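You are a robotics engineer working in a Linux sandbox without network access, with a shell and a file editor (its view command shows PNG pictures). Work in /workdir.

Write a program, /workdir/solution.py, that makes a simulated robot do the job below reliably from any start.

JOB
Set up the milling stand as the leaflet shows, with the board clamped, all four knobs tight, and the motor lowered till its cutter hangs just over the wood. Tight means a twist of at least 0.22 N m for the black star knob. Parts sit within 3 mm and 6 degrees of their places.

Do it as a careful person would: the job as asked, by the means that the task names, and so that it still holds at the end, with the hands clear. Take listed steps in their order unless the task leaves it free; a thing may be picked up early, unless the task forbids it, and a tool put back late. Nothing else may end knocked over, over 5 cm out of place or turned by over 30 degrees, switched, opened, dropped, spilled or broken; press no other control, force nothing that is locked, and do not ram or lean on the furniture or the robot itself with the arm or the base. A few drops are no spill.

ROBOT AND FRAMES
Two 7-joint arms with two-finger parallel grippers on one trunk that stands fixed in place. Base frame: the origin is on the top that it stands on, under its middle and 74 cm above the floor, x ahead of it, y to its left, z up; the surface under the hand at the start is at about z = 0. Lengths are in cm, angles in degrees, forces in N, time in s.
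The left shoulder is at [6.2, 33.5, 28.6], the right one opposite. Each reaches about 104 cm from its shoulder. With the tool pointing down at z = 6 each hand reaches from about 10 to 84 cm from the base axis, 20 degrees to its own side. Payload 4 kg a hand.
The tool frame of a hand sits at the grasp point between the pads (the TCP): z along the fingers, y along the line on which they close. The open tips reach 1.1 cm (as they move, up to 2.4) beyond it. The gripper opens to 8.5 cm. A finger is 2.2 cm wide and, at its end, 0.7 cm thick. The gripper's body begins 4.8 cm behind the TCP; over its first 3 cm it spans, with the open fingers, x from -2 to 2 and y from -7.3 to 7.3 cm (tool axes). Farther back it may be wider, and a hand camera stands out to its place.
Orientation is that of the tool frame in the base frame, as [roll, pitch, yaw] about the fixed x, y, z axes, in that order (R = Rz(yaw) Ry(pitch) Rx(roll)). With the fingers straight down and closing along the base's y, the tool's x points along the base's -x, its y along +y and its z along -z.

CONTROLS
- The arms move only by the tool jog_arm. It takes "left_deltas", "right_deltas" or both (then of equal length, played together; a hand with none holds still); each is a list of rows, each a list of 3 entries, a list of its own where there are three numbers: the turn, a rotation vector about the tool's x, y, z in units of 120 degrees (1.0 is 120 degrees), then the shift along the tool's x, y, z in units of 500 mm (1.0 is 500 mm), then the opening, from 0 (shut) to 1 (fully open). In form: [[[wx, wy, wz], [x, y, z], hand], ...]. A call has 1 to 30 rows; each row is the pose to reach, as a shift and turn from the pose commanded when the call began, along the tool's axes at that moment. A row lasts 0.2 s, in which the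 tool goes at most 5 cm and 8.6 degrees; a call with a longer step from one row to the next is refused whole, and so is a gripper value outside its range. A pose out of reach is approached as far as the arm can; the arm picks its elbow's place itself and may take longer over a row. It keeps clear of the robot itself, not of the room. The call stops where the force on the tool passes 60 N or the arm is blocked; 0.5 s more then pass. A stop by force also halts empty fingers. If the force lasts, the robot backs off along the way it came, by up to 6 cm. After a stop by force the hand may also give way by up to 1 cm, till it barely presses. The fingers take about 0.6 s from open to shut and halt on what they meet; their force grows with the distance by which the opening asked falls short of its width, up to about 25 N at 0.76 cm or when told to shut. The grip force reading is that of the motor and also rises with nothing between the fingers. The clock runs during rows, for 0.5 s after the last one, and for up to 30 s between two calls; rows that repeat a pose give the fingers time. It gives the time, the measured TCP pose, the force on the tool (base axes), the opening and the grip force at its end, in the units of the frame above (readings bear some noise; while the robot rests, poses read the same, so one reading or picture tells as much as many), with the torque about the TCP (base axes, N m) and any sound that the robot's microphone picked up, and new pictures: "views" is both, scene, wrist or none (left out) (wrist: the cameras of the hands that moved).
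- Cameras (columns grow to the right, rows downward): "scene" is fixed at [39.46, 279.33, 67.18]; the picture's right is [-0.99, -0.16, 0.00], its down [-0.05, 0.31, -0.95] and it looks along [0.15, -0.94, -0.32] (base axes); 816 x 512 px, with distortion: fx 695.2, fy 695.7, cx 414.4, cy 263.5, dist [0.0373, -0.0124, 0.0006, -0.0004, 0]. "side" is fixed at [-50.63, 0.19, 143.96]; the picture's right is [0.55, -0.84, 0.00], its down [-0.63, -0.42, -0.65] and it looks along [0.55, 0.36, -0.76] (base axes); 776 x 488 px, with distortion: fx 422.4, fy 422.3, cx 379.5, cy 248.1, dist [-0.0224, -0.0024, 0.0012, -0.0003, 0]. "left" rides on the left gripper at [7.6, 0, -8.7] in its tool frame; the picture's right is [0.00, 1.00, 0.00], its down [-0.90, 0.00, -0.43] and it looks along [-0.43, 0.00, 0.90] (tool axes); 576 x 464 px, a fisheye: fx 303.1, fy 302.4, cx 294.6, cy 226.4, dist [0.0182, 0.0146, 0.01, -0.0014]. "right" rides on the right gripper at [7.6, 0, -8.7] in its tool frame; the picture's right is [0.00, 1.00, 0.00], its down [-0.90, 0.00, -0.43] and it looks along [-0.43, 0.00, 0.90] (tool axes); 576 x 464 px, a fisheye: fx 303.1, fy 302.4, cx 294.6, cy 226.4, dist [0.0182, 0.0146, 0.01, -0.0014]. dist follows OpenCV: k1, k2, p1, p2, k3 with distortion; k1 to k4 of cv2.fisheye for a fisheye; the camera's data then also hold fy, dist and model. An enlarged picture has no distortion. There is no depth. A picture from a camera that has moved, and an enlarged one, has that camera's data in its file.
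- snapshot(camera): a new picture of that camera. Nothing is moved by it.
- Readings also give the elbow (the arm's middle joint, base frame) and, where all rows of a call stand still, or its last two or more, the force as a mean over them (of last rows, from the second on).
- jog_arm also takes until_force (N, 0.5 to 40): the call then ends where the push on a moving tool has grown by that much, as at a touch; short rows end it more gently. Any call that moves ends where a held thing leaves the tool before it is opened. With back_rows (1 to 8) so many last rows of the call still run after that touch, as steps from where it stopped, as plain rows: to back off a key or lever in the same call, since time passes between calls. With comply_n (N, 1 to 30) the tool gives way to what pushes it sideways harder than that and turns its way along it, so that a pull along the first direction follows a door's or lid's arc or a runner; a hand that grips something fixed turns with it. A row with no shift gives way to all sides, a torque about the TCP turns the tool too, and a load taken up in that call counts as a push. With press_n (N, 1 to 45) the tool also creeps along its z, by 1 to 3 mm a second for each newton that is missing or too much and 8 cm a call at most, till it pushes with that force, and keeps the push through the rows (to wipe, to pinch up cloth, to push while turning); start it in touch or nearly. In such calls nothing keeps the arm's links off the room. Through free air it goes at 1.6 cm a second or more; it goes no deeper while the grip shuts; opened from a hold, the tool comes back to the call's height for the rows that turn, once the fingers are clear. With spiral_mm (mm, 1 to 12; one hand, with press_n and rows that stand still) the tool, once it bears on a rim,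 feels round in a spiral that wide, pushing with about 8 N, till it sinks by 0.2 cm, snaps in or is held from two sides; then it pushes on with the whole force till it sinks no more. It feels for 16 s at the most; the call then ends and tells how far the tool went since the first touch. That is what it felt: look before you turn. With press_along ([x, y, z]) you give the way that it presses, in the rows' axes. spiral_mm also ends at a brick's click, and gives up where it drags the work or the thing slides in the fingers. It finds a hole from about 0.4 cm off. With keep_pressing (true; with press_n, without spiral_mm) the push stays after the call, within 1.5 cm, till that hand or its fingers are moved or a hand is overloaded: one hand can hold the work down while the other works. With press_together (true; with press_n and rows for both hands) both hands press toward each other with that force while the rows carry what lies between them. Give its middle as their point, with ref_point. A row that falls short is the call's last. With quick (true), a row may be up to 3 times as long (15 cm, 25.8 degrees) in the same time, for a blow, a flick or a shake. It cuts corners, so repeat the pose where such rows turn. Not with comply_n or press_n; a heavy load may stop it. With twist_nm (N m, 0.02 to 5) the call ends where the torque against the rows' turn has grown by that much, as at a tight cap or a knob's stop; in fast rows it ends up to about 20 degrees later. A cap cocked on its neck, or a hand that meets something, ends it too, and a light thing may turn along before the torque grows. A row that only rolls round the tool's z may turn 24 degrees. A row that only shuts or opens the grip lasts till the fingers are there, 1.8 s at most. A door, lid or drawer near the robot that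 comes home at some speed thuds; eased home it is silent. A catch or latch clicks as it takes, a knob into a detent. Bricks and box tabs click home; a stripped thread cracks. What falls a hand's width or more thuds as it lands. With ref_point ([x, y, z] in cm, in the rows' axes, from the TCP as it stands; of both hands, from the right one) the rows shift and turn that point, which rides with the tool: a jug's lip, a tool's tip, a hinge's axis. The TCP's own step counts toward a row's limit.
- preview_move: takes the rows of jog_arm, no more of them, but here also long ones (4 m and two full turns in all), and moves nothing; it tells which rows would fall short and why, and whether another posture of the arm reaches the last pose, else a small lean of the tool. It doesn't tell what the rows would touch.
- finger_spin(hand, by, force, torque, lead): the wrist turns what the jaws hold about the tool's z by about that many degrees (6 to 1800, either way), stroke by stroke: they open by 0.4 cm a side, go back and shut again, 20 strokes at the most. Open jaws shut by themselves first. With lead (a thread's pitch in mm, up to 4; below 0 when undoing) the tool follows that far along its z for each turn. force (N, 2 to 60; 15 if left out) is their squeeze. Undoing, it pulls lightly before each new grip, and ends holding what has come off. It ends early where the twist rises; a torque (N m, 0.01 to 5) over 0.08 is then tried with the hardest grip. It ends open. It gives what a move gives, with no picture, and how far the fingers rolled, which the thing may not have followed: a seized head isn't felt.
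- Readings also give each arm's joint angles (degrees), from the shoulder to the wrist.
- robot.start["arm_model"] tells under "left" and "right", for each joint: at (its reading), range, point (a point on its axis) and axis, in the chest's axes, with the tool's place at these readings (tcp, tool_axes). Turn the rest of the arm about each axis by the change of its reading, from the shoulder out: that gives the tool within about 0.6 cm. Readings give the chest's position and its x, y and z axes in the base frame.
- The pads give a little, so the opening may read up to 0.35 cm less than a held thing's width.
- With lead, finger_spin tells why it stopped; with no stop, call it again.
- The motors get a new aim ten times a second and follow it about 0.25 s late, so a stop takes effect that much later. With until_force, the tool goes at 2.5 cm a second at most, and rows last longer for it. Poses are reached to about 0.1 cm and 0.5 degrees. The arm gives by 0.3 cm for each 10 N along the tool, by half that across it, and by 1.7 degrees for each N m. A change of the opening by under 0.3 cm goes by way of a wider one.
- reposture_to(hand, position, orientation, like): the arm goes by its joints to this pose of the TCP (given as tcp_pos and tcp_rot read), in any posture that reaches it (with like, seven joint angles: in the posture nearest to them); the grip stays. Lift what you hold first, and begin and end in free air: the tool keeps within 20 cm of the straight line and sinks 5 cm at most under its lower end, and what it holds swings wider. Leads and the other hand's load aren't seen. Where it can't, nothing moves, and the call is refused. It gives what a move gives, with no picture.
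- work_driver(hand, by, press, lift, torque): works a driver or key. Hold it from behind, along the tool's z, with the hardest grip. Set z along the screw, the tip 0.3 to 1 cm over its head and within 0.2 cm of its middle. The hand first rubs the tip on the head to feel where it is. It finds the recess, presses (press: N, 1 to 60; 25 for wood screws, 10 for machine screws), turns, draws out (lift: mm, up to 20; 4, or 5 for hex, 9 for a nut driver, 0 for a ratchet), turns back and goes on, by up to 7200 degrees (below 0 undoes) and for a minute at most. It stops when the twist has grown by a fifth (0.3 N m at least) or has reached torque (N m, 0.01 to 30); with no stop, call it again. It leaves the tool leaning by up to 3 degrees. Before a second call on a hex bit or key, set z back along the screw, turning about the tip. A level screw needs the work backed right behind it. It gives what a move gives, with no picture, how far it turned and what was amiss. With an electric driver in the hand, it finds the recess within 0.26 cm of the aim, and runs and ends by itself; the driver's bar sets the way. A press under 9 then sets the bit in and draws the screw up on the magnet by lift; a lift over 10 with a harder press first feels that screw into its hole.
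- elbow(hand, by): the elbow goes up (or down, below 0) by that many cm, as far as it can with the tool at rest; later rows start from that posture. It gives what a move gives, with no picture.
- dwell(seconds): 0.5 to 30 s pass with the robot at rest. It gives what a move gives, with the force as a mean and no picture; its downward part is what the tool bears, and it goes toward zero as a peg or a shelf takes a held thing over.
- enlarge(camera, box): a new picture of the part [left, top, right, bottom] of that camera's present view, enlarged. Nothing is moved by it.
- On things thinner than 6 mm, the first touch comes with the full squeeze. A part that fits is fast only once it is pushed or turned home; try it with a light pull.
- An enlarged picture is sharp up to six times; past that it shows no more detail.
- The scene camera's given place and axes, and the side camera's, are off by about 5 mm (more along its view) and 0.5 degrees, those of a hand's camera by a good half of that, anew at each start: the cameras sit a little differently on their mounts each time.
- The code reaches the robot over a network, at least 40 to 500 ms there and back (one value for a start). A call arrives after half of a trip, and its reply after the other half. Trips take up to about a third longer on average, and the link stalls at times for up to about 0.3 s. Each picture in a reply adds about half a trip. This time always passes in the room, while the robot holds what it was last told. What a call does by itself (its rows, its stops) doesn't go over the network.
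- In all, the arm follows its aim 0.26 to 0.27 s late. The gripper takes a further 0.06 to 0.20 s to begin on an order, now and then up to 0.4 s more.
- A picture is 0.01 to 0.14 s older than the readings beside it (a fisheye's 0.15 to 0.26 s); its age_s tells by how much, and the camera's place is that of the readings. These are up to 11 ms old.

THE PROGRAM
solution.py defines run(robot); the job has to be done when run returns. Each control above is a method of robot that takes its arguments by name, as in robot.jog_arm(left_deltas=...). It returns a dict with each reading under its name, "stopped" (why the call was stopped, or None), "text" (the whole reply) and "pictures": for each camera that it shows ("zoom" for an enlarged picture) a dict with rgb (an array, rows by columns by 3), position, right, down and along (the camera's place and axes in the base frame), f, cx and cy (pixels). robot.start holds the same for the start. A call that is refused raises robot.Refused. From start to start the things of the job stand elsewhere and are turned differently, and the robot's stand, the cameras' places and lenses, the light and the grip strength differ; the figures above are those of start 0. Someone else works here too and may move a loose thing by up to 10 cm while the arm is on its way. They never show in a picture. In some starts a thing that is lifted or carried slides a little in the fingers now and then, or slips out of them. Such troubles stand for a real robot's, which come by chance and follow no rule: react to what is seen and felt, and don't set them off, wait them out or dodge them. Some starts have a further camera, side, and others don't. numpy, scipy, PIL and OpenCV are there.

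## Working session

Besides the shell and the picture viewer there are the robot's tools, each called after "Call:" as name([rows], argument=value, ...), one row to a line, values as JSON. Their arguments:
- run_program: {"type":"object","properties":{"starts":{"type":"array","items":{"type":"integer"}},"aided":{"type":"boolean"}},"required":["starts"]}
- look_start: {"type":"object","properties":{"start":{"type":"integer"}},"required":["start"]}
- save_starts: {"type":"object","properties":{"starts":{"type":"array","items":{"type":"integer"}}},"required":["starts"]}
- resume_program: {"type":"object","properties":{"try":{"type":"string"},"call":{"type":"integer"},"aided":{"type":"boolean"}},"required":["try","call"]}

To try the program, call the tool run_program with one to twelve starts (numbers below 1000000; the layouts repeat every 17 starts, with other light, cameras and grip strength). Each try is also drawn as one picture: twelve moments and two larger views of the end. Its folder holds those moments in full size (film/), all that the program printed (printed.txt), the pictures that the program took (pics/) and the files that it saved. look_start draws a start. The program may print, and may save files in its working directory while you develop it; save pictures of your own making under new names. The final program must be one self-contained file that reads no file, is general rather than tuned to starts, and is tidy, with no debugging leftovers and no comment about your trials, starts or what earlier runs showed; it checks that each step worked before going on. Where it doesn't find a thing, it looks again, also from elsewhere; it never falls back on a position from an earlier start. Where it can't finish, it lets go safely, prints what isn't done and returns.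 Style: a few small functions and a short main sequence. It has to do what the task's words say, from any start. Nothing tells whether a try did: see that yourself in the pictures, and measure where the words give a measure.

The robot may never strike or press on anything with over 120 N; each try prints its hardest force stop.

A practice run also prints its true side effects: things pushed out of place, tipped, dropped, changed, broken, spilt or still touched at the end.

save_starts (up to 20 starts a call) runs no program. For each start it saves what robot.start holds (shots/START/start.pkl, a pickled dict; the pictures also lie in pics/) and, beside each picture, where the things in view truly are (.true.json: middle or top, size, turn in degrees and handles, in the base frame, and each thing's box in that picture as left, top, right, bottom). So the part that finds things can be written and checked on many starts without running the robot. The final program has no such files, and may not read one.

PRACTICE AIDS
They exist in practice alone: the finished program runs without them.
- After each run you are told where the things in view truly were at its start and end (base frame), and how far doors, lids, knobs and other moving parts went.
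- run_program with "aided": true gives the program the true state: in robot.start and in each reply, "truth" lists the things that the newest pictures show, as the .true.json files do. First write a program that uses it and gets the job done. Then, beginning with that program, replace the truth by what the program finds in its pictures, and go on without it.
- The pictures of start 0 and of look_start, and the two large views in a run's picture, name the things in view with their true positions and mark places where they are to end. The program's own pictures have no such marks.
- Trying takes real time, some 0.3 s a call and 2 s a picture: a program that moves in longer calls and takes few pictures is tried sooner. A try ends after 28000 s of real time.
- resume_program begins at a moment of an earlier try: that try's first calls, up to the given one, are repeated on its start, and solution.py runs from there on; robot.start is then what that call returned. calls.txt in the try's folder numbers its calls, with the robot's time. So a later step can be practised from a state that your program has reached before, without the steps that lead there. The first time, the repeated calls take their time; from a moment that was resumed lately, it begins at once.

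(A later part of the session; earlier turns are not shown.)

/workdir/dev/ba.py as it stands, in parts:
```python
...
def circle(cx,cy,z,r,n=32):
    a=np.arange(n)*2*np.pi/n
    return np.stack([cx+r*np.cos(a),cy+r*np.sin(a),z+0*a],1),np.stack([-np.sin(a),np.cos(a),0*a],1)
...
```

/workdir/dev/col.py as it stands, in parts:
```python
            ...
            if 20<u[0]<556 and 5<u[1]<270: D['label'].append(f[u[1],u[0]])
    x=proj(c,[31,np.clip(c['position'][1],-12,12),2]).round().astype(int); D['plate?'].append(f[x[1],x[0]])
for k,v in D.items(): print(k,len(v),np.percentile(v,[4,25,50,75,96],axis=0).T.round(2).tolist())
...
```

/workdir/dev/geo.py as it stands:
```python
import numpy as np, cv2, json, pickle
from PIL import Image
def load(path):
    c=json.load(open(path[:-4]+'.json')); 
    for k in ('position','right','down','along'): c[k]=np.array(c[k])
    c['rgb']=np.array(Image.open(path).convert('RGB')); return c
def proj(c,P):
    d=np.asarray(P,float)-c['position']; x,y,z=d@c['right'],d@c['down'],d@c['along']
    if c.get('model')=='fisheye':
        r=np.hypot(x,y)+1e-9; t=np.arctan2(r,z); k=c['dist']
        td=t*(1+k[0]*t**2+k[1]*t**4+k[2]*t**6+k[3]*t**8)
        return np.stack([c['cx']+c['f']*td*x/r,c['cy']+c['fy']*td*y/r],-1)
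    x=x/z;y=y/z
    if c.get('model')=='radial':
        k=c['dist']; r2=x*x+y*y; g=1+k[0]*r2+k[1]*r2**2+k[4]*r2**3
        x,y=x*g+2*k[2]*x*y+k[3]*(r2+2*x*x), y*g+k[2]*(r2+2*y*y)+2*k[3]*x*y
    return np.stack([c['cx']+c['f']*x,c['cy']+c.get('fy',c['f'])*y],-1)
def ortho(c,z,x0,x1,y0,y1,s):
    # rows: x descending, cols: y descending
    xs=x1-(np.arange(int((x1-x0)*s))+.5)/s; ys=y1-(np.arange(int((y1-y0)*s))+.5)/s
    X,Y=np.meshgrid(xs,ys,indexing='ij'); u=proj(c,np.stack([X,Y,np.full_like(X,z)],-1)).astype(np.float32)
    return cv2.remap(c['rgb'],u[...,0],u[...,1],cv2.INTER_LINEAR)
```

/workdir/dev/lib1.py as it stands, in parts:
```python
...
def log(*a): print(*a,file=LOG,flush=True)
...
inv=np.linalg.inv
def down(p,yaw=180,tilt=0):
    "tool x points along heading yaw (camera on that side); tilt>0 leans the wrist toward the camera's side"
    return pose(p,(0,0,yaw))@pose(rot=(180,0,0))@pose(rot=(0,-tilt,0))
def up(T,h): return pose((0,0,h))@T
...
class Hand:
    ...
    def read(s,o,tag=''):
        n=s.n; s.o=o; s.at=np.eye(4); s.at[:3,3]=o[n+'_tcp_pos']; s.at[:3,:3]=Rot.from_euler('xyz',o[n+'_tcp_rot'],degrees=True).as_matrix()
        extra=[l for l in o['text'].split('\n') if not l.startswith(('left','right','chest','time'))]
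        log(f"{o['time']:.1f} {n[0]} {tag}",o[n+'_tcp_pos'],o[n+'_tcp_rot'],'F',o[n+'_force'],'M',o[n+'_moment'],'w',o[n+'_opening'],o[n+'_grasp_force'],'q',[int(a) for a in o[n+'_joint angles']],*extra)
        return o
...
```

View /workdir/pics/a.jpg

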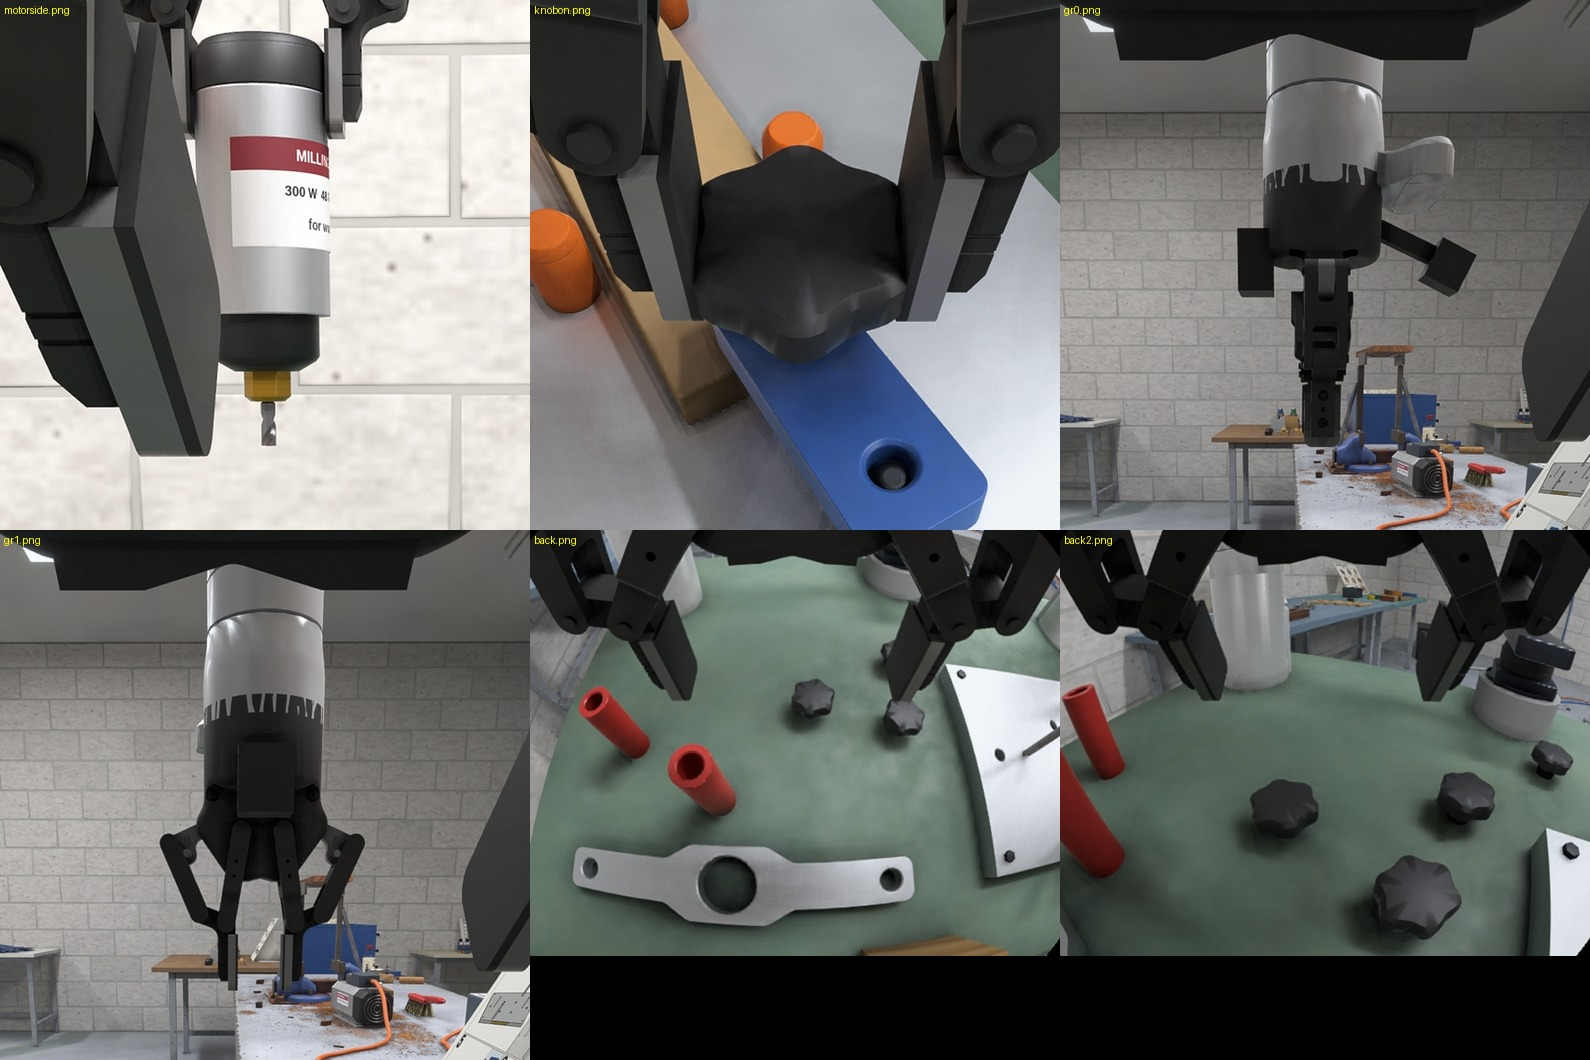

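```bash
mkdir -p /workdir/dev/src; cd /workdir/dev/src; cat > 1_geometry.py <<'EOF'
"""Sets up the milling stand in the leaflet's order, with both arms and their hand cameras.

Lengths are in cm and angles in degrees. A pose is a 4x4 matrix, a solid a cloud of the corners of a convex body.
"""
from collections import namedtuple
from functools import lru_cache

import cv2
import numpy as np
from numpy.linalg import inv, norm
from scipy import ndimage
from scipy.sparse.csgraph import dijkstra
from scipy.spatial import ConvexHull
from scipy.spatial.transform import Rotation

X, Y, Z = np.eye(3)


class Mishap(Exception):
    """A move did not turn out as planned."""


# ---------------------------------------------------------------- geometry

def pose(shift=(0, 0, 0), turn=(0, 0, 0)):
    """A pose, or a stack of them, from a shift and a rotation vector."""
    shift, turn = np.broadcast_arrays(np.asarray(shift, float), np.asarray(turn, float))
    T = np.zeros(shift.shape[:-1] + (4, 4))
    T[..., :3, :3] = Rotation.from_rotvec(np.radians(turn).reshape(-1, 3)).as_matrix().reshape(T[..., :3, :3].shape)
    T[..., :3, 3], T[..., 3, 3] = shift, 1
    return T


def turned(axis, angles):
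    return pose(turn=np.multiply.outer(angles, axis))


def raised(T, height):
    return pose(np.multiply.outer(height, Z)) @ T


def product(*stacks):
    """Every way to chain one pose from each stack."""
    result = np.eye(4)
    for stack in stacks:
        result = result.reshape(-1, 1, 4, 4) @ np.reshape(stack, (-1, 4, 4))
    return result.reshape(-1, 4, 4)


def apply(T, points):
    return points @ T[..., :3, :3].swapaxes(-1, -2) + T[..., None, :3, 3]


def lean(T):
    """The angle between a pose's z axis and straight up."""
    return np.degrees(np.arccos(np.clip(T[..., 2, 2], -1, 1)))


def ring(radius, z, x=0, y=0, corners=24):
    a = np.linspace(0, 2 * np.pi, corners, endpoint=False)
    return np.stack([x + radius * np.cos(a), y + radius * np.sin(a), z + 0 * a], 1)


def lathe(*profile, x=0, y=0):
    return np.vstack([ring(radius, z, x, y) for radius, z in profile])


def rod(radius, low, high, x=0, y=0):
    return lathe((radius, low), (radius, high), x=x, y=y)


def slab(half_outline, low, high):
    """A flat solid that is mirrored in y."""
    return np.array([(x, side * y, z) for x, y in half_outline for side in (1, -1) for z in (low, high)], float)


def box(length, width, low, high, x=0):
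    return slab([(x - length / 2, width / 2), (x + length / 2, width / 2)], low, high)


def dots(solids, step):
    """Points that fill the solids, about a step apart."""
    result = list(solids)
    for solid in solids:
        t = np.linspace(0, 1, int(np.ptp(solid, axis=0).max() / step) + 2)[:, None, None, None]
        points = (solid[:, None] * t + solid * (1 - t)).reshape(-1, 3)
        result.append(points[np.unique(np.round(points / step) @ (1, 1e3, 1e6), return_index=True)[1]])
    return np.vstack(result)


def gap(solid, points):
    """How far each point lies outside a solid."""
    faces = np.unique(ConvexHull(solid).equations.round(4), axis=0)
    return (points @ faces[:, :3].T + faces[:, 3]).max(-1)


# ---------------------------------------------------------------- the gripper

DOWN = turned(X, 180)
WRIST = [slab([(3, 1), (7.2, 1.6), (9.9, 1.6)], -11.8, -8.1), box(2.4, 3.2, -12.3, -8.2, x=-4.4),
         box(4.5, 9, -17.5, -13.5, x=5.8), lathe((3.8, -9.8), (4.7, -18), (4.7, -36))[::2]]


def fingertip(opening):
    """How far the tips reach beyond the TCP."""
    return np.sqrt(5.715 ** 2 - (opening / 2 - .6) ** 2) - 3.286


def jaws(opening):
    """The solids of both fingers, their links and the palm, in the tool frame."""
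    y, z = opening / 2, fingertip(opening)
    finger = [(y, z), (y + .7, z), (y + 1.3, z - .6), (y + 1.3, z - 3.8), (y, z - 3.8)]
    link = [(y + .3, z - 3.7), (y + 1.3, z - 3.5), (y + 3.1, z - 4.5), (7, -7.6), (7, -10), (.6, -10), (.6, -7.5)]
    palm = [(-2, -4.8), (2, -4.8), (4.3, -8.5), (4.3, -10), (-4.3, -10), (-4.3, -8.5)]
    pieces = [(finger, 1.1, 1), (finger, 1.1, -1), (link, 2, 1), (link, 2, -1), (palm, 2.1, 1)]
    return [np.array([(x, side * a, b) for a, b in outline for x in (-half, half)]) for outline, half, side in pieces]


@lru_cache
def gripper(opening):
    """Points that fill the whole hand, in the tool frame."""
    solids = jaws(opening)
    return np.vstack([dots(solids[:2], .7), dots(solids[2:], 1.6), dots(WRIST, 2.6)])


EOF
cat > 2_parts.py <<'EOF'
# ---------------------------------------------------------------- the parts

Grip = namedtuple('Grip', 'tool width cost')


class Kind:
    """A sort of thing: what it looks like, how it can lie, how it can be held and how it goes in.

    marks: outlines of holes and labels on its top.  every: the turn about z after which it looks the same.
    flips: it is the same upside down.  rests: leans, other than upright, in which it can lie.
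    sides: (heading, width, half length, low, high) of the faces to grip, and spots: (x, z) of places on them.
    lead: how far above its seat it begins to engage.  spigot: it stands in a hole, with its origin at the rim.
    """

    def __init__(self, name, colours, solids, marks=(), every=360, flips=False, rests=(), sides=(), spots=(), lead=0):
        self.name, self.colours, self.solids, self.marks = name, colours.split(), solids, list(marks)
        self.every, self.sides, self.spots, self.lead = every, sides, spots, lead
        corners = np.vstack(solids)
        self.middle, self.size = (corners.min(0) + corners.max(0)) / 2, np.ptp(corners, axis=0).max()
        over = [np.eye(4)] + [pose(2 * self.middle[2] * Z) @ DOWN] * flips
        self.likes = product(turned(Z, np.arange(0, 360, every)), over)
        self.rests = [np.eye(4)] + [raised(T, -apply(T, corners)[:, 2].min()) for T in turned(X, np.array(rests))]

    @lru_cache
    def points(self):
        return dots(self.solids, 1)

    @lru_cache
    def grips(self):
        """All firm grips in which nothing but the pads touches the part, as tool poses in the part's frame."""
        found = []
        for number, (heading, width, half, low, high) in enumerate(self.sides):
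            face = np.stack(np.meshgrid(np.linspace(-half, half, 25), 0, np.linspace(low, high, 25)), -1).reshape(-1, 3)
            tools = product(pose([(x, 0, z) for x, z in self.spots]), turned(Y, np.arange(0, 360, 15)), DOWN,
                            turned(Z, np.array([0, 180])), raised(np.eye(4), np.array([-.3, 0, .3, .7, 1.2, 2])))
            on_pad = (abs(apply(inv(tools), face) + 1.85 * Z) < (1.1, 1, 1.85)).all(-1)
            areas = on_pad.mean(1) * 2 * half * (high - low)
            tools = turned(Z, heading) @ tools @ pose(-fingertip(width) * Z)
            body = apply(inv(tools), self.points())
            room = np.min([gap(solid, body).min(1) for solid in jaws(width)[2:] + WRIST], 0)
            off_middle = norm(np.cross(self.middle - tools[:, :3, 3], tools[:, :3, 2]), axis=1)
            costs = 2 / np.clip(areas, .1, 2.5) + off_middle / 3 + 3 * number
            found += [Grip(tools[i], width, costs[i]) for i in np.flatnonzero((areas > .85) & (room > .4))]
        return found


STAR = np.linspace(0, 2 * np.pi, 48, endpoint=False)
KNOB_HEAD = np.vstack([ring(scale * (1.865 + .145 * np.cos(6 * STAR)), z, corners=48)
                       for scale, z in ((1, 1.39), (1, 2.17), (.91, 2.45))])
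PEG_HOLES = [(x, y) for y in (-5, 5) for x in (3.7, -3.7)]
HEEL_HOLES = [(0, -15.8), (0, 15.8)]
STUDS = [(0, -12.2), (0, 12.2)]
COLUMNS = [(-9.19, 7.71), (9.19, -7.71)]
LABEL = np.array([(-8.7, -1.3, 2), (-3.7, -1.3, 2), (-3.7, 1.3, 2), (-8.7, 1.3, 2)])

PLATE = Kind('base plate', 'grey',
             [box(22, 38, 0, 2)] + [rod(.4, 2, 8.1, *at) for at in STUDS]
             + [rod(radius, 2, top, *at) for at in COLUMNS for radius, top in ((.8, 11.2), (.4, 12.7))],
             marks=[ring(.71, 2, *at) for at in PEG_HOLES + HEEL_HOLES], every=180)
LEAFLET = Kind('leaflet', 'paper', [np.array([(x, y, z) for x, z in ((-10, 0), (0, 29), (10, 0)) for y in (-21, 21)])],
               every=180)
RACK = Kind('rack', 'pale', [box(13.6, 8.6, 0, 2.4)], every=180)
BLOCK = Kind('motor block', 'pale', [box(8, 8, 0, 6.8)], every=90)
PEG = Kind('stop peg', 'orange', [lathe((.9, 0), (.9, 2.36), (.68, 2.7)), lathe((.6, 0), (.6, -1.2), (.45, -1.4))],
           every=15, rests=(90, 180, 0), sides=[(0, 1.8, .35, 0, 2.4)], spots=[(0, 1.2), (0, 1.9)], lead=1.4)
POST = Kind('heel post', 'black', [rod(1, 0, 3.8), lathe((.4, 3.8), (.4, 4.6), (.2, 4.8)),
                                   lathe((.6, 0), (.6, -1.2), (.45, -1.4))],
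            every=15, rests=(90, 0), sides=[(0, 2, .35, 0, 3.8)], spots=[(0, 1.9), (0, 2.9)], lead=1.4)
PALE = Kind('packing board', 'pale', [box(22, 5.5, 0, 1.8)], every=180, flips=True, rests=(90,),
            sides=[(0, 5.5, 6, 0, 1.8)], spots=[(x, .7) for x in (0, -2.5, 2.5)], lead=2.7)
DARK = Kind('hardwood board', 'dark', [box(22, 5.5, 0, 2)], marks=[LABEL], rests=(90, 180),
            sides=[(0, 5.5, 6, 0, 2)], spots=[(x, .7) for x in (0, -2.5, 2.5)], lead=.9)
STRAP = Kind('strap clamp', 'blue', [slab([(-3, .8), (-1.65, 1.3), (4.75, 1.3), (5, 1.05)], 0, 1.2)],
             flips=True, rests=(90,), sides=[(0, 2.6, 3.5, 0, 1.2)], spots=[(1.2, .6)], lead=2.3)
KNOB = Kind('star knob', 'black', [KNOB_HEAD, rod(.95, 0, 1.39)], every=60, rests=(58, 180),
            sides=[(0, 3.45, 1.1, 1.39, 2.2), (90, 4, .8, 1.39, 2.2)], spots=[(0, 1.8)], lead=.4)
SLEEVE = Kind('depth sleeve', 'red', [rod(1.4, 0, 7.8)], every=15, flips=True, rests=(90,),
              sides=[(0, 2.8, .35, 0, 7.8)], spots=[(0, 4.5), (0, 6.3)], lead=10.7)
BRIDGE = Kind('motor bridge', 'grey', [slab([(-13.8, 1.3), (-13.4, 1.7), (13.4, 1.7), (13.8, 1.3)], 0, 1.6),
                                       slab([(-4.83, 1.7), (-2.88, 2.9), (2.88, 2.9), (4.83, 1.7)], 0, 1.6)],
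              every=180, flips=True, sides=[(0, 5.8, 2.8, 0, 1.6)], spots=[(0, .6)], lead=2.9)
MOTOR = Kind('milling motor', 'grey black red', [lathe((2.6, 0), (2.6, 10), (2.3, 10.3)),
                                                 lathe((2.2, 0), (2.2, -1.7), (1.7, -2.2)), rod(.9, -3.5, -2.2),
                                                 rod(.3, -5.2, -3.5)],
             every=15, rests=(90, 180), sides=[(0, 5.2, .35, 0, 10)], spots=[(0, 4), (0, 6), (0, 8)], lead=5.2)
ARM_BASE = Kind('arm base', 'grey', [rod(5.2, 0, 34)])
TRUNK = Kind('trunk', 'grey black', [rod(6.5, 0, 6), box(18, 9, 0, 15, x=-4), rod(4, 0, 60, x=-10)])


def seats(kind, places, z, headings=(0, 0, 0, 0)):
    return [(kind, pose((x, y, z), heading * Z)) for (x, y), heading in zip(places, headings)]


STEPS = (seats(PEG, PEG_HOLES, 2) + seats(PALE, [(0, 0)], 2, [-90]) + seats(DARK, [(0, 0)], 3.8, [-90])
         + seats(POST, HEEL_HOLES, 2) + seats(STRAP, STUDS, 5.8, [-90, 90]) + seats(KNOB, STUDS, 7)
         + seats(SLEEVE, COLUMNS, 2) + seats(BRIDGE, [(0, 0)], 9.8, [-40]) + seats(KNOB, COLUMNS, 11.4)
         + seats(MOTOR, [(0, 0)], 11.4))


class Thing:
    """One thing on the bench. Its pose is None while it is lost or in a hand."""

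    def __init__(self, kind, T=None, fixed=False):
        self.kind, self.pose, self.fixed = kind, T, fixed

    def middle(self):
        return apply(self.pose, self.kind.middle[None])[0]


class Relief:
    """The height of the given things over each cell of the bench."""

    CELL, CORNER, SHAPE = .2, np.array([-20, -100]), (550, 1000)

    def __init__(self, things):
        self.map = np.zeros(self.SHAPE, np.float32)
        for solid in (apply(thing.pose, solid) for thing in things for solid in thing.kind.solids):
            (i, j), (k, l) = self.cells(solid).min(0), self.cells(solid).max(0) + 1
            faces = np.unique(ConvexHull(solid).equations.round(4), axis=0) + (0, 0, 1e-5, 0)
            z = -(self.places(np.mgrid[i:k, j:l]) @ faces[:, :2].T + faces[:, 3]) / faces[:, 2]
            top, bottom = z[..., faces[:, 2] > 0].min(-1), z[..., faces[:, 2] < 0].max(-1)
            self.map[i:k, j:l] = np.maximum(self.map[i:k, j:l], top * (top > bottom))
        self.grown = {0: self.map}

    def cells(self, points):
        return np.clip(((points[..., :2] - self.CORNER) / self.CELL + .5).astype(int), 0, np.subtract(self.SHAPE, 1))

    def places(self, cells):
        return np.moveaxis(cells, 0, -1) * self.CELL + self.CORNER

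    def under(self, points, margin=0):
        """The greatest height within a margin of each point."""
        if margin not in self.grown:
            side = 2 * round(margin / self.CELL) + 1
            self.grown[margin] = cv2.dilate(self.map, cv2.getStructuringElement(cv2.MORPH_ELLIPSE, (side, side)))
        cells = self.cells(points)
        return self.grown[margin][cells[..., 0], cells[..., 1]]

    def clearance(self, points, margin):
        return (points[..., 2] - self.under(points, margin)).min(-1)


EOF
cat > 3_vision.py <<'EOF'
# ---------------------------------------------------------------- vision

# Colours as log(red / green), log(blue / green) in white light. Black is a dark grey.
COLOURS = dict(table=(-.15, -.135), grey=(0, 0), paper=(.04, -.11), pale=(.18, -.33), dark=(.25, -.15),
               orange=(.65, -.75), red=(1.1, -.17), blue=(-.36, .48), black=(9, 9))
Match = namedtuple('Match', 'score pose')


def chroma(rgb):
    logs = np.log(rgb + 4)
    return logs[..., ::2] - logs[..., 1:2]


class View:
    """An enlarged picture from a hand's camera, with its pixels sorted by colour."""

    def __init__(self, hand, picture):
        self.hand, self.tool, self.opening = hand, hand.at, hand.opening
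        self.focal, self.centre = picture['f'], np.array([picture['cx'], picture['cy']]) - .5
        axes = np.stack([picture[axis] for axis in ('right', 'down', 'along')], 1)
        self.nominal = pose(picture['position'], Rotation.from_matrix(axes).as_rotvec(degrees=True))
        self.rgb = cv2.GaussianBlur(picture['rgb'].astype(np.float32), (0, 0), .7)
        soft, names = cv2.GaussianBlur(self.rgb, (0, 0), .7), list(COLOURS)
        self.labels = norm((chroma(soft) - hand.tint)[..., None, :] - list(COLOURS.values()), axis=-1).argmin(-1)
        light, table = soft.max(2), self.labels == 0
        dim = .88 * np.median(light[table]) if table.mean() > .1 else 85
        self.labels[np.isin(self.labels, (1, 2)) & (light < dim) | (light < .35 * dim)] = names.index('black')

    def camera(self):
        return self.nominal @ self.hand.mount

    def project(self, points):
        """Pixels of points that are given in the camera's frame."""
        return self.centre + self.focal * points[..., :2] / np.maximum(points[..., 2:], .3)

    def pixels(self, points):
        return self.project(apply(inv(self.camera()), points))

    def mask(self, solids, margin):
        """The pixels that the solids cover when each is swollen by a margin."""
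        mask = np.zeros(self.labels.shape, np.uint8)
        for solid in apply(inv(self.camera()), np.array([(0, 0, 0)])) and []:
            pass
        return mask
EOF
echo
```

```text
(no output)
```

```bash
cd /workdir/dev/src; cat > 3_vision.py <<'EOF'
# ---------------------------------------------------------------- vision

# Colours as log(red / green), log(blue / green) in white light. Black is told from grey by its brightness.
COLOURS = dict(table=(-.15, -.135), grey=(0, 0), paper=(.04, -.11), pale=(.18, -.33), dark=(.25, -.15),
               orange=(.65, -.75), red=(1.1, -.17), blue=(-.36, .48), black=(0, 0))
Match = namedtuple('Match', 'score pose')


def chroma(rgb):
    logs = np.log(rgb + 4.)
    return logs[..., ::2] - logs[..., 1:2]


def sample(image, pixels):
    return cv2.remap(image, pixels.astype(np.float32), None, cv2.INTER_LINEAR, borderValue=[np.nan] * 4)


class View:
    """An enlarged picture from a hand's camera, with its pixels sorted by colour."""

    def __init__(self, hand, picture):
        self.hand, self.jaws = hand, [apply(hand.at, solid) for solid in jaws(hand.opening)]
        self.focal, self.centre = picture['f'], np.array([picture['cx'], picture['cy']]) - .5
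        axes = np.stack([picture[axis] for axis in ('right', 'down', 'along')], 1)
        self.nominal = pose(picture['position'], Rotation.from_matrix(axes).as_rotvec(degrees=True))
        self.rgb = cv2.GaussianBlur(picture['rgb'].astype(np.float32), (0, 0), .8)
        nearest = norm((chroma(self.rgb) - hand.tint)[..., None, :] - list(COLOURS.values()), axis=-1).argmin(-1)
        self.colours = {name: nearest == number for number, name in enumerate(COLOURS)}
        light, table = self.rgb.max(2), self.colours['table']
        dim = .88 * np.median(light[table]) if table.mean() > .1 else 85
        black = (self.colours['grey'] | self.colours['paper']) & (light < dim) | (light < .3 * dim)
        self.colours = {name: where & ~black for name, where in self.colours.items()} | dict(black=black)

    def camera(self):
        return self.nominal @ self.hand.mount

    def project(self, points):
        """The pixels of points that are given in the camera's frame."""
        return np.clip(self.centre + self.focal * points[..., :2] / np.maximum(points[..., 2:], .3), -9e3, 9e3)

    def pixels(self, points):
        return self.project(apply(inv(self.camera()), points))

    def cover(self, solids, margin):
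        """The pixels that the solids cover when they are swollen by a margin."""
        mask = np.zeros(self.rgb.shape[:2], np.uint8)
        for solid in (apply(inv(self.camera()), solid) for solid in solids):
            if solid[:, 2].max() > 2:
                hull = cv2.convexHull(self.project(solid).astype(np.int32))
                cv2.fillConvexPoly(mask, hull, 1)
                cv2.polylines(mask, [hull], True, 1, int(2 + 2 * margin * self.focal / norm(solid.mean(0))))
        return mask > 0

    def evidence(self, kind, known):
        """The picture with a fourth layer: 1 for the kind's colour, 0 where a known thing explains that, else -1."""
        match = np.any([self.colours[name] for name in kind.colours], 0)
        alike = [thing for thing in known if set(thing.kind.colours) & set(kind.colours)]
        explained = self.cover([apply(thing.pose, solid) for thing in alike for solid in thing.kind.solids], .3)
        image = np.dstack([self.rgb, np.where(match, ~explained, -1).astype(np.float32)])
        image[self.cover(self.jaws, .12)] = np.nan
        return image


def outline(view, kind, T):
    """Points on a kind's silhouette and marks, their outward normals in the picture, and which are on marks."""
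    flats = [view.project(apply(T, solid)) for solid in kind.solids]
    loops = [solid[cv2.convexHull(flat.astype(np.float32), returnPoints=False)[:, 0]]
             for solid, flat in zip(kind.solids, flats)]
    loops += [mark for mark in kind.marks if T[:3, 2] @ T[:3, 3] < 0]
    sides = []
    for loop in loops:
        loop = np.vstack([loop, loop[:1]])
        flat = view.project(apply(T, loop))
        lengths = norm(np.diff(flat, axis=0), axis=1) + 1e-9
        normals = np.diff(flat, axis=0)[:, ::-1] * (1, -1) / lengths[:, None]
        sides.append((loop, lengths, normals, (flat[1:] * normals).sum(1)))
    step, rows = max(sum(side[1].sum() for side in sides) / 130, 1.5), []
    for number, (loop, lengths, normals, _) in enumerate(sides):
        at = np.interp(np.arange(step / 2, lengths.sum(), step), np.r_[0, lengths.cumsum()], np.arange(len(loop)))
        i, part = at.astype(int), (at % 1)[:, None]
        points = loop[i] * (1 - part) + loop[i + 1] * part
        flat, is_mark = view.project(apply(T, points)), np.full(len(i), number >= len(flats))
        free = [(flat @ side[2].T - side[3]).max(1) > 1 for n, side in enumerate(sides[:len(flats)]) if n != number]
        rows.append(np.c_[points, normals[i], is_mark][is_mark | np.all(free, 0)])
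    rows = np.vstack(rows)
    return rows[:, :3], rows[:, 3:5], rows[:, 5] > 0


def edges(view, image, kind, T, reach, relief):
    """Looks across the outline for the kind's edge, as far as reach.

    Returns a row (point, normal, pixel of the edge, pixels to a unit of error) for each edge that is found,
    and for each visible point how well the colours beside it agree with the outline as it stands.
    """
    camera = view.camera()
    points, normals, is_mark = outline(view, kind, inv(camera) @ T)
    seen, places = apply(inv(camera) @ T, points), apply(T, points)
    if len(points) == 0 or seen[:, 2].min() < 1:
        return np.zeros((0, 8)), np.zeros(0)
    pixels, step = view.project(seen), np.maximum(reach * view.focal / seen[:, 2:] / 9, .7)
    strip = sample(image, pixels[:, None] + (np.arange(-13, 14) * step)[..., None] * normals[:, None])
    rays = (camera[:3, 3] - places) / norm(seen, axis=1, keepdims=True)
    sight = places[:, None] + np.arange(.3, 12, .7)[:, None] * rays[:, None]
    visible = np.isfinite(strip[:, 13, 3]) & (relief.clearance(sight, 0) > -.3)
    contrast = np.nan_to_num(norm(strip[:, 2:, :3] - strip[:, :-2, :3], axis=2))
    means = ndimage.uniform_filter1d(np.nan_to_num(strip[..., 3]), 3, axis=1)
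    inner, outer, offsets = means[:, 1:20], means[:, 7:26], np.arange(-9, 10)
    response = np.sqrt(contrast[:, 3:22]) * (inner - outer + .5 * (inner > -.5)) * np.exp(-offsets ** 2 / 120)
    best, rows = response.argmax(1), np.arange(len(points))
    before, peak, after = (contrast[rows, best + shift] for shift in (2, 3, 4))
    offset = offsets[best] + np.clip((after - before) / np.maximum(4 * peak - 2 * before - 2 * after, 1e-3), -1, 1)
    found = np.c_[points, normals, pixels + offset[:, None] * step * normals, step]
    agreement = (inner - outer)[:, 9] / 2
    return found[visible & (response.max(1) > 1.8)], np.where(is_mark, 3 * agreement - 1, agreement)[visible]


def fit(kind, images, relief, place, spread, reaches):
    """The numbers, of about the given spread, for which place(numbers, view) lays the outline on the edges."""
    x, spread = np.zeros(len(spread)), np.array(spread, float)
    for reach in reaches:
        found = {view: edges(view, image, kind, place(x * spread, view), reach, relief)[0]
                 for view, image in images.items()}

        def misfit(numbers):
            errors = [(view.pixels(apply(place(numbers * spread, view), rows[:, :3])) - rows[:, 5:7])
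                      * rows[:, 3:5] / rows[:, 7:] for view, rows in found.items()]
            return np.vstack(errors).sum(1)

        errors, change = misfit(x), np.zeros(len(x))
        slopes = np.stack([(misfit(x + nudge) - errors) * 100 if free else 0 * errors
                           for nudge, free in zip(np.eye(len(x)) / 100, spread)], 1)
        for width in (8, 4, 2, 1):
            weighted = slopes.T / (1 + ((errors + slopes @ change) / width) ** 2) / 6
            change = -np.linalg.solve(weighted @ slopes + np.eye(len(x)), weighted @ errors + x)
        x = x + change
    return x * spread


def align(kind, T, images, relief, spread, reaches, axes=np.eye(4)):
    """Shifts and turns a pose, along the given axes, onto the edges. The score is about 1 for a perfect match."""
    pivot = pose(apply(T, kind.middle[None])[0] - axes[:3, 3]) @ axes

    def place(x, view=None):
        return pivot @ pose(x[:3], x[3:]) @ inv(pivot) @ T

    T_fit = place(fit(kind, images, relief, place, spread, reaches))
    votes = np.concatenate([edges(view, image, kind, T_fit, .5, relief)[1] for view, image in images.items()])
    return Match(votes.sum() / max(len(votes), min(45, 10 * kind.size)), T_fit)


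def hunches(kind, images, relief):
    """The spots on the bench where the pictures show most of a kind's colour, the likeliest first."""
    floor = relief.places(np.mgrid[75:450:3, 50:950:3])
    points = np.dstack([floor, relief.under(floor) + min(kind.middle[2], 4)])
    votes = np.array([sample(image, view.pixels(points))[..., 3] for view, image in images.items()])
    votes = np.clip(np.nansum(votes, 0) / (np.isfinite(votes).sum(0) + 1) + .3, 0, 1)
    blobs = -ndimage.gaussian_laplace(votes, min(kind.size / 2.2, 13))
    peaks = (blobs == ndimage.maximum_filter(blobs, 5)) & (blobs > .2 * blobs.max())
    return points[peaks][np.argsort(-blobs[peaks])]


def best_views(images, point, count=3):
    """Those of the images that show a point largest."""
    def scale(view):
        shown = np.isfinite(sample(images[view], view.pixels(point + ring(1.5, 0, corners=6))[None])).mean()
        return shown ** 2 * view.focal / norm(view.nominal[:3, 3] - point)

    return {view: images[view] for view in sorted(images, key=scale, reverse=True)[:count]}


def search(kind, views, known, tumbled):
    """The best match for a thing of a kind that is none of the known things: upright, or lying in any way."""
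    relief, images = Relief(known), {view: view.evidence(kind, known) for view in views}
    spread = (kind.size, kind.size, 1.5 * tumbled, 15 * tumbled, 15 * tumbled, 40)
    reaches, best = np.geomspace(max(kind.size / 4, 1.5), .3, 6), Match(0, None)
    starts = [turned(Z, heading) @ rest for rest in kind.rests[:None if tumbled else 1]
              for heading in range(0, 360 if lean(rest) % 180 else kind.every, 30)]
    for spot in hunches(kind, images, relief)[:5]:
        near, floor = best_views(images, spot), np.r_[spot[:2], relief.under(spot)]
        guesses = [pose(floor - apply(T, kind.middle[None])[0] * (1, 1, 0)) @ T for T in starts]
        rough = sorted((align(kind, T, near, relief, spread, reaches[:4]) for T in guesses), key=lambda m: -m.score)
        fine = [align(kind, match.pose, near, relief, spread, reaches[2:]) for match in rough[:3]]
        best = max(fine + [best], key=lambda match: match.score)
        if best.score > .8:
            break
    return best


EOF
cd ..; cat > off.py <<'EOF'
import sys,glob,types,time,pickle,json
sys.path.insert(0,'/workdir/dev')
import geo
from PIL import Image
src=''.join(open(f).read() for f in sorted(glob.glob('/workdir/dev/src/*.py')))
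open('/workdir/dev/sol.py','w').write(src)
from sol import *
import sol
def tcp(o,n): return pose(o[n+'_tcp_pos'],Rotation.from_euler('xyz',o[n+'_tcp_rot'],degrees=True).as_rotvec(degrees=True))
def undist(c,f=238):
    v,u=np.mgrid[:576,:576]; P=c['position']+((u-288)/f)[...,None]*c['right']+((v-288)/f)[...,None]*c['down']+c['along']
    m=(geo.proj(c,P)-.5).astype(np.float32); d=dict(c,f=f,cx=288.5,cy=288.5); d['rgb']=cv2.remap(c['rgb'],m,None,cv2.INTER_CUBIC); return d
def tint(rgb):
    c=chroma(cv2.GaussianBlur(rgb,(0,0),2)); return np.median(c[(c.sum(-1)<-.17)&(c[...,0]<-.04)],0)-COLOURS['table']
def fake(pic,at,opening,t=None,mount=np.eye(4)):
    h=types.SimpleNamespace(at=at,opening=opening,tint=tint(pic['rgb']) if t is None else t,mount=mount); return View(h,pic)
PAL=dict(table=(0,90,0),grey=(200,200,200),paper=(255,255,170),pale=(220,170,80),dark=(120,60,30),orange=(255,120,0),red=(255,0,0),blue=(0,0,255),black=(0,0,0))
def classes(v):
    im=np.zeros(v.rgb.shape,np.uint8)
    for k,m in v.colours.items(): im[m]=PAL[k]
    return im
def overlay(v,things,im=None,jaw=True):
    im=v.rgb.astype(np.uint8) if im is None else im
    if jaw:
        c,_=cv2.findContours(v.cover(v.jaws,.12).astype(np.uint8),cv2.RETR_LIST,cv2.CHAIN_APPROX_NONE); cv2.drawContours(im,c,-1,(0,255,255),1)
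    for t in things:
        if t.pose is None: continue
        T=inv(v.camera())@t.pose
        if apply(T,np.vstack(t.kind.solids))[:,2].min()<1: continue
        for u in v.project(apply(T,outline(v,t.kind,T)[0])): cv2.circle(im,tuple(int(a*16) for a in u),10,(255,0,255),-1,cv2.LINE_AA,4)
    return im
def save(ims,cols=3,out='/workdir/pics/a.jpg',size=None):
    ims=[np.ascontiguousarray(i[::-1,::-1]) for i in ims]
    if size: ims=[cv2.resize(i,(size,size),interpolation=cv2.INTER_AREA) for i in ims]
    ims=ims+[ims[0]*0]*(-len(ims)%cols)
    Image.fromarray(np.vstack([np.hstack(ims[i:i+cols]) for i in range(0,len(ims),cols)])).save(out,quality=90)
def start_view(s,n):
    st=pickle.load(open(f'/workdir/shots/{s}/start.pkl','rb'))
    return fake(undist(geo.load(f'/workdir/shots/{s}/pics/000_{n}.png')),tcp(st,n),8.5)
def head(T): return np.degrees(np.arctan2(T[1,0],T[0,0]))
EOF
cat > t1.py <<'EOF'
from off import *
ims=[]
for s in range(17):
    vs=[start_view(s,n) for n in ('left','right')]
    t=time.time(); m=search(PLATE,vs,[],False); print(s,round(m.score,2),m.pose[:2,3].round(1),round(head(m.pose),1),round(time.time()-t,1))
    if s in (3,10,14): ims+=[overlay(vs[0],[Thing(PLATE,m.pose)]),classes(vs[0]),classes(vs[1])]
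save(ims,size=520)
EOF
python3 t1.py
```

```text
0 0.63 [30.4 20.2] -180.0 4.9
1 1.01 [30.5 19.6] -179.9 1.3
2 0.9 [30.6 10. ] -0.2 1.2
3 0.43 [ 30.6 -20. ] -0.1 5.4
4 0.45 [ 30.5 -10.2] -0.2 5.2
5 0.84 [31.  19.5] 0.4 1.0
6 0.59 [ 30.4 -19.9] 0.4 5.0
7 0.74 [ 30.3 -19.8] 179.6 4.6
8 0.62 [30.4 20.3] 0.4 4.8
9 0.58 [30.4 19.9] -0.1 4.3
10 0.11 [68.3  8.7] 120.9 4.6
11 0.94 [30.7 -0.1] 179.8 1.0
12 0.62 [30.2 -0.2] 179.7 4.1
13 0.76 [30.7 20. ] -179.6 4.0
14 0.75 [ 30.4 -19.8] -179.5 4.6
15 0.48 [31.   0.5] 0.1 4.3
16 0.52 [30.6 20.3] -179.3 3.9
```

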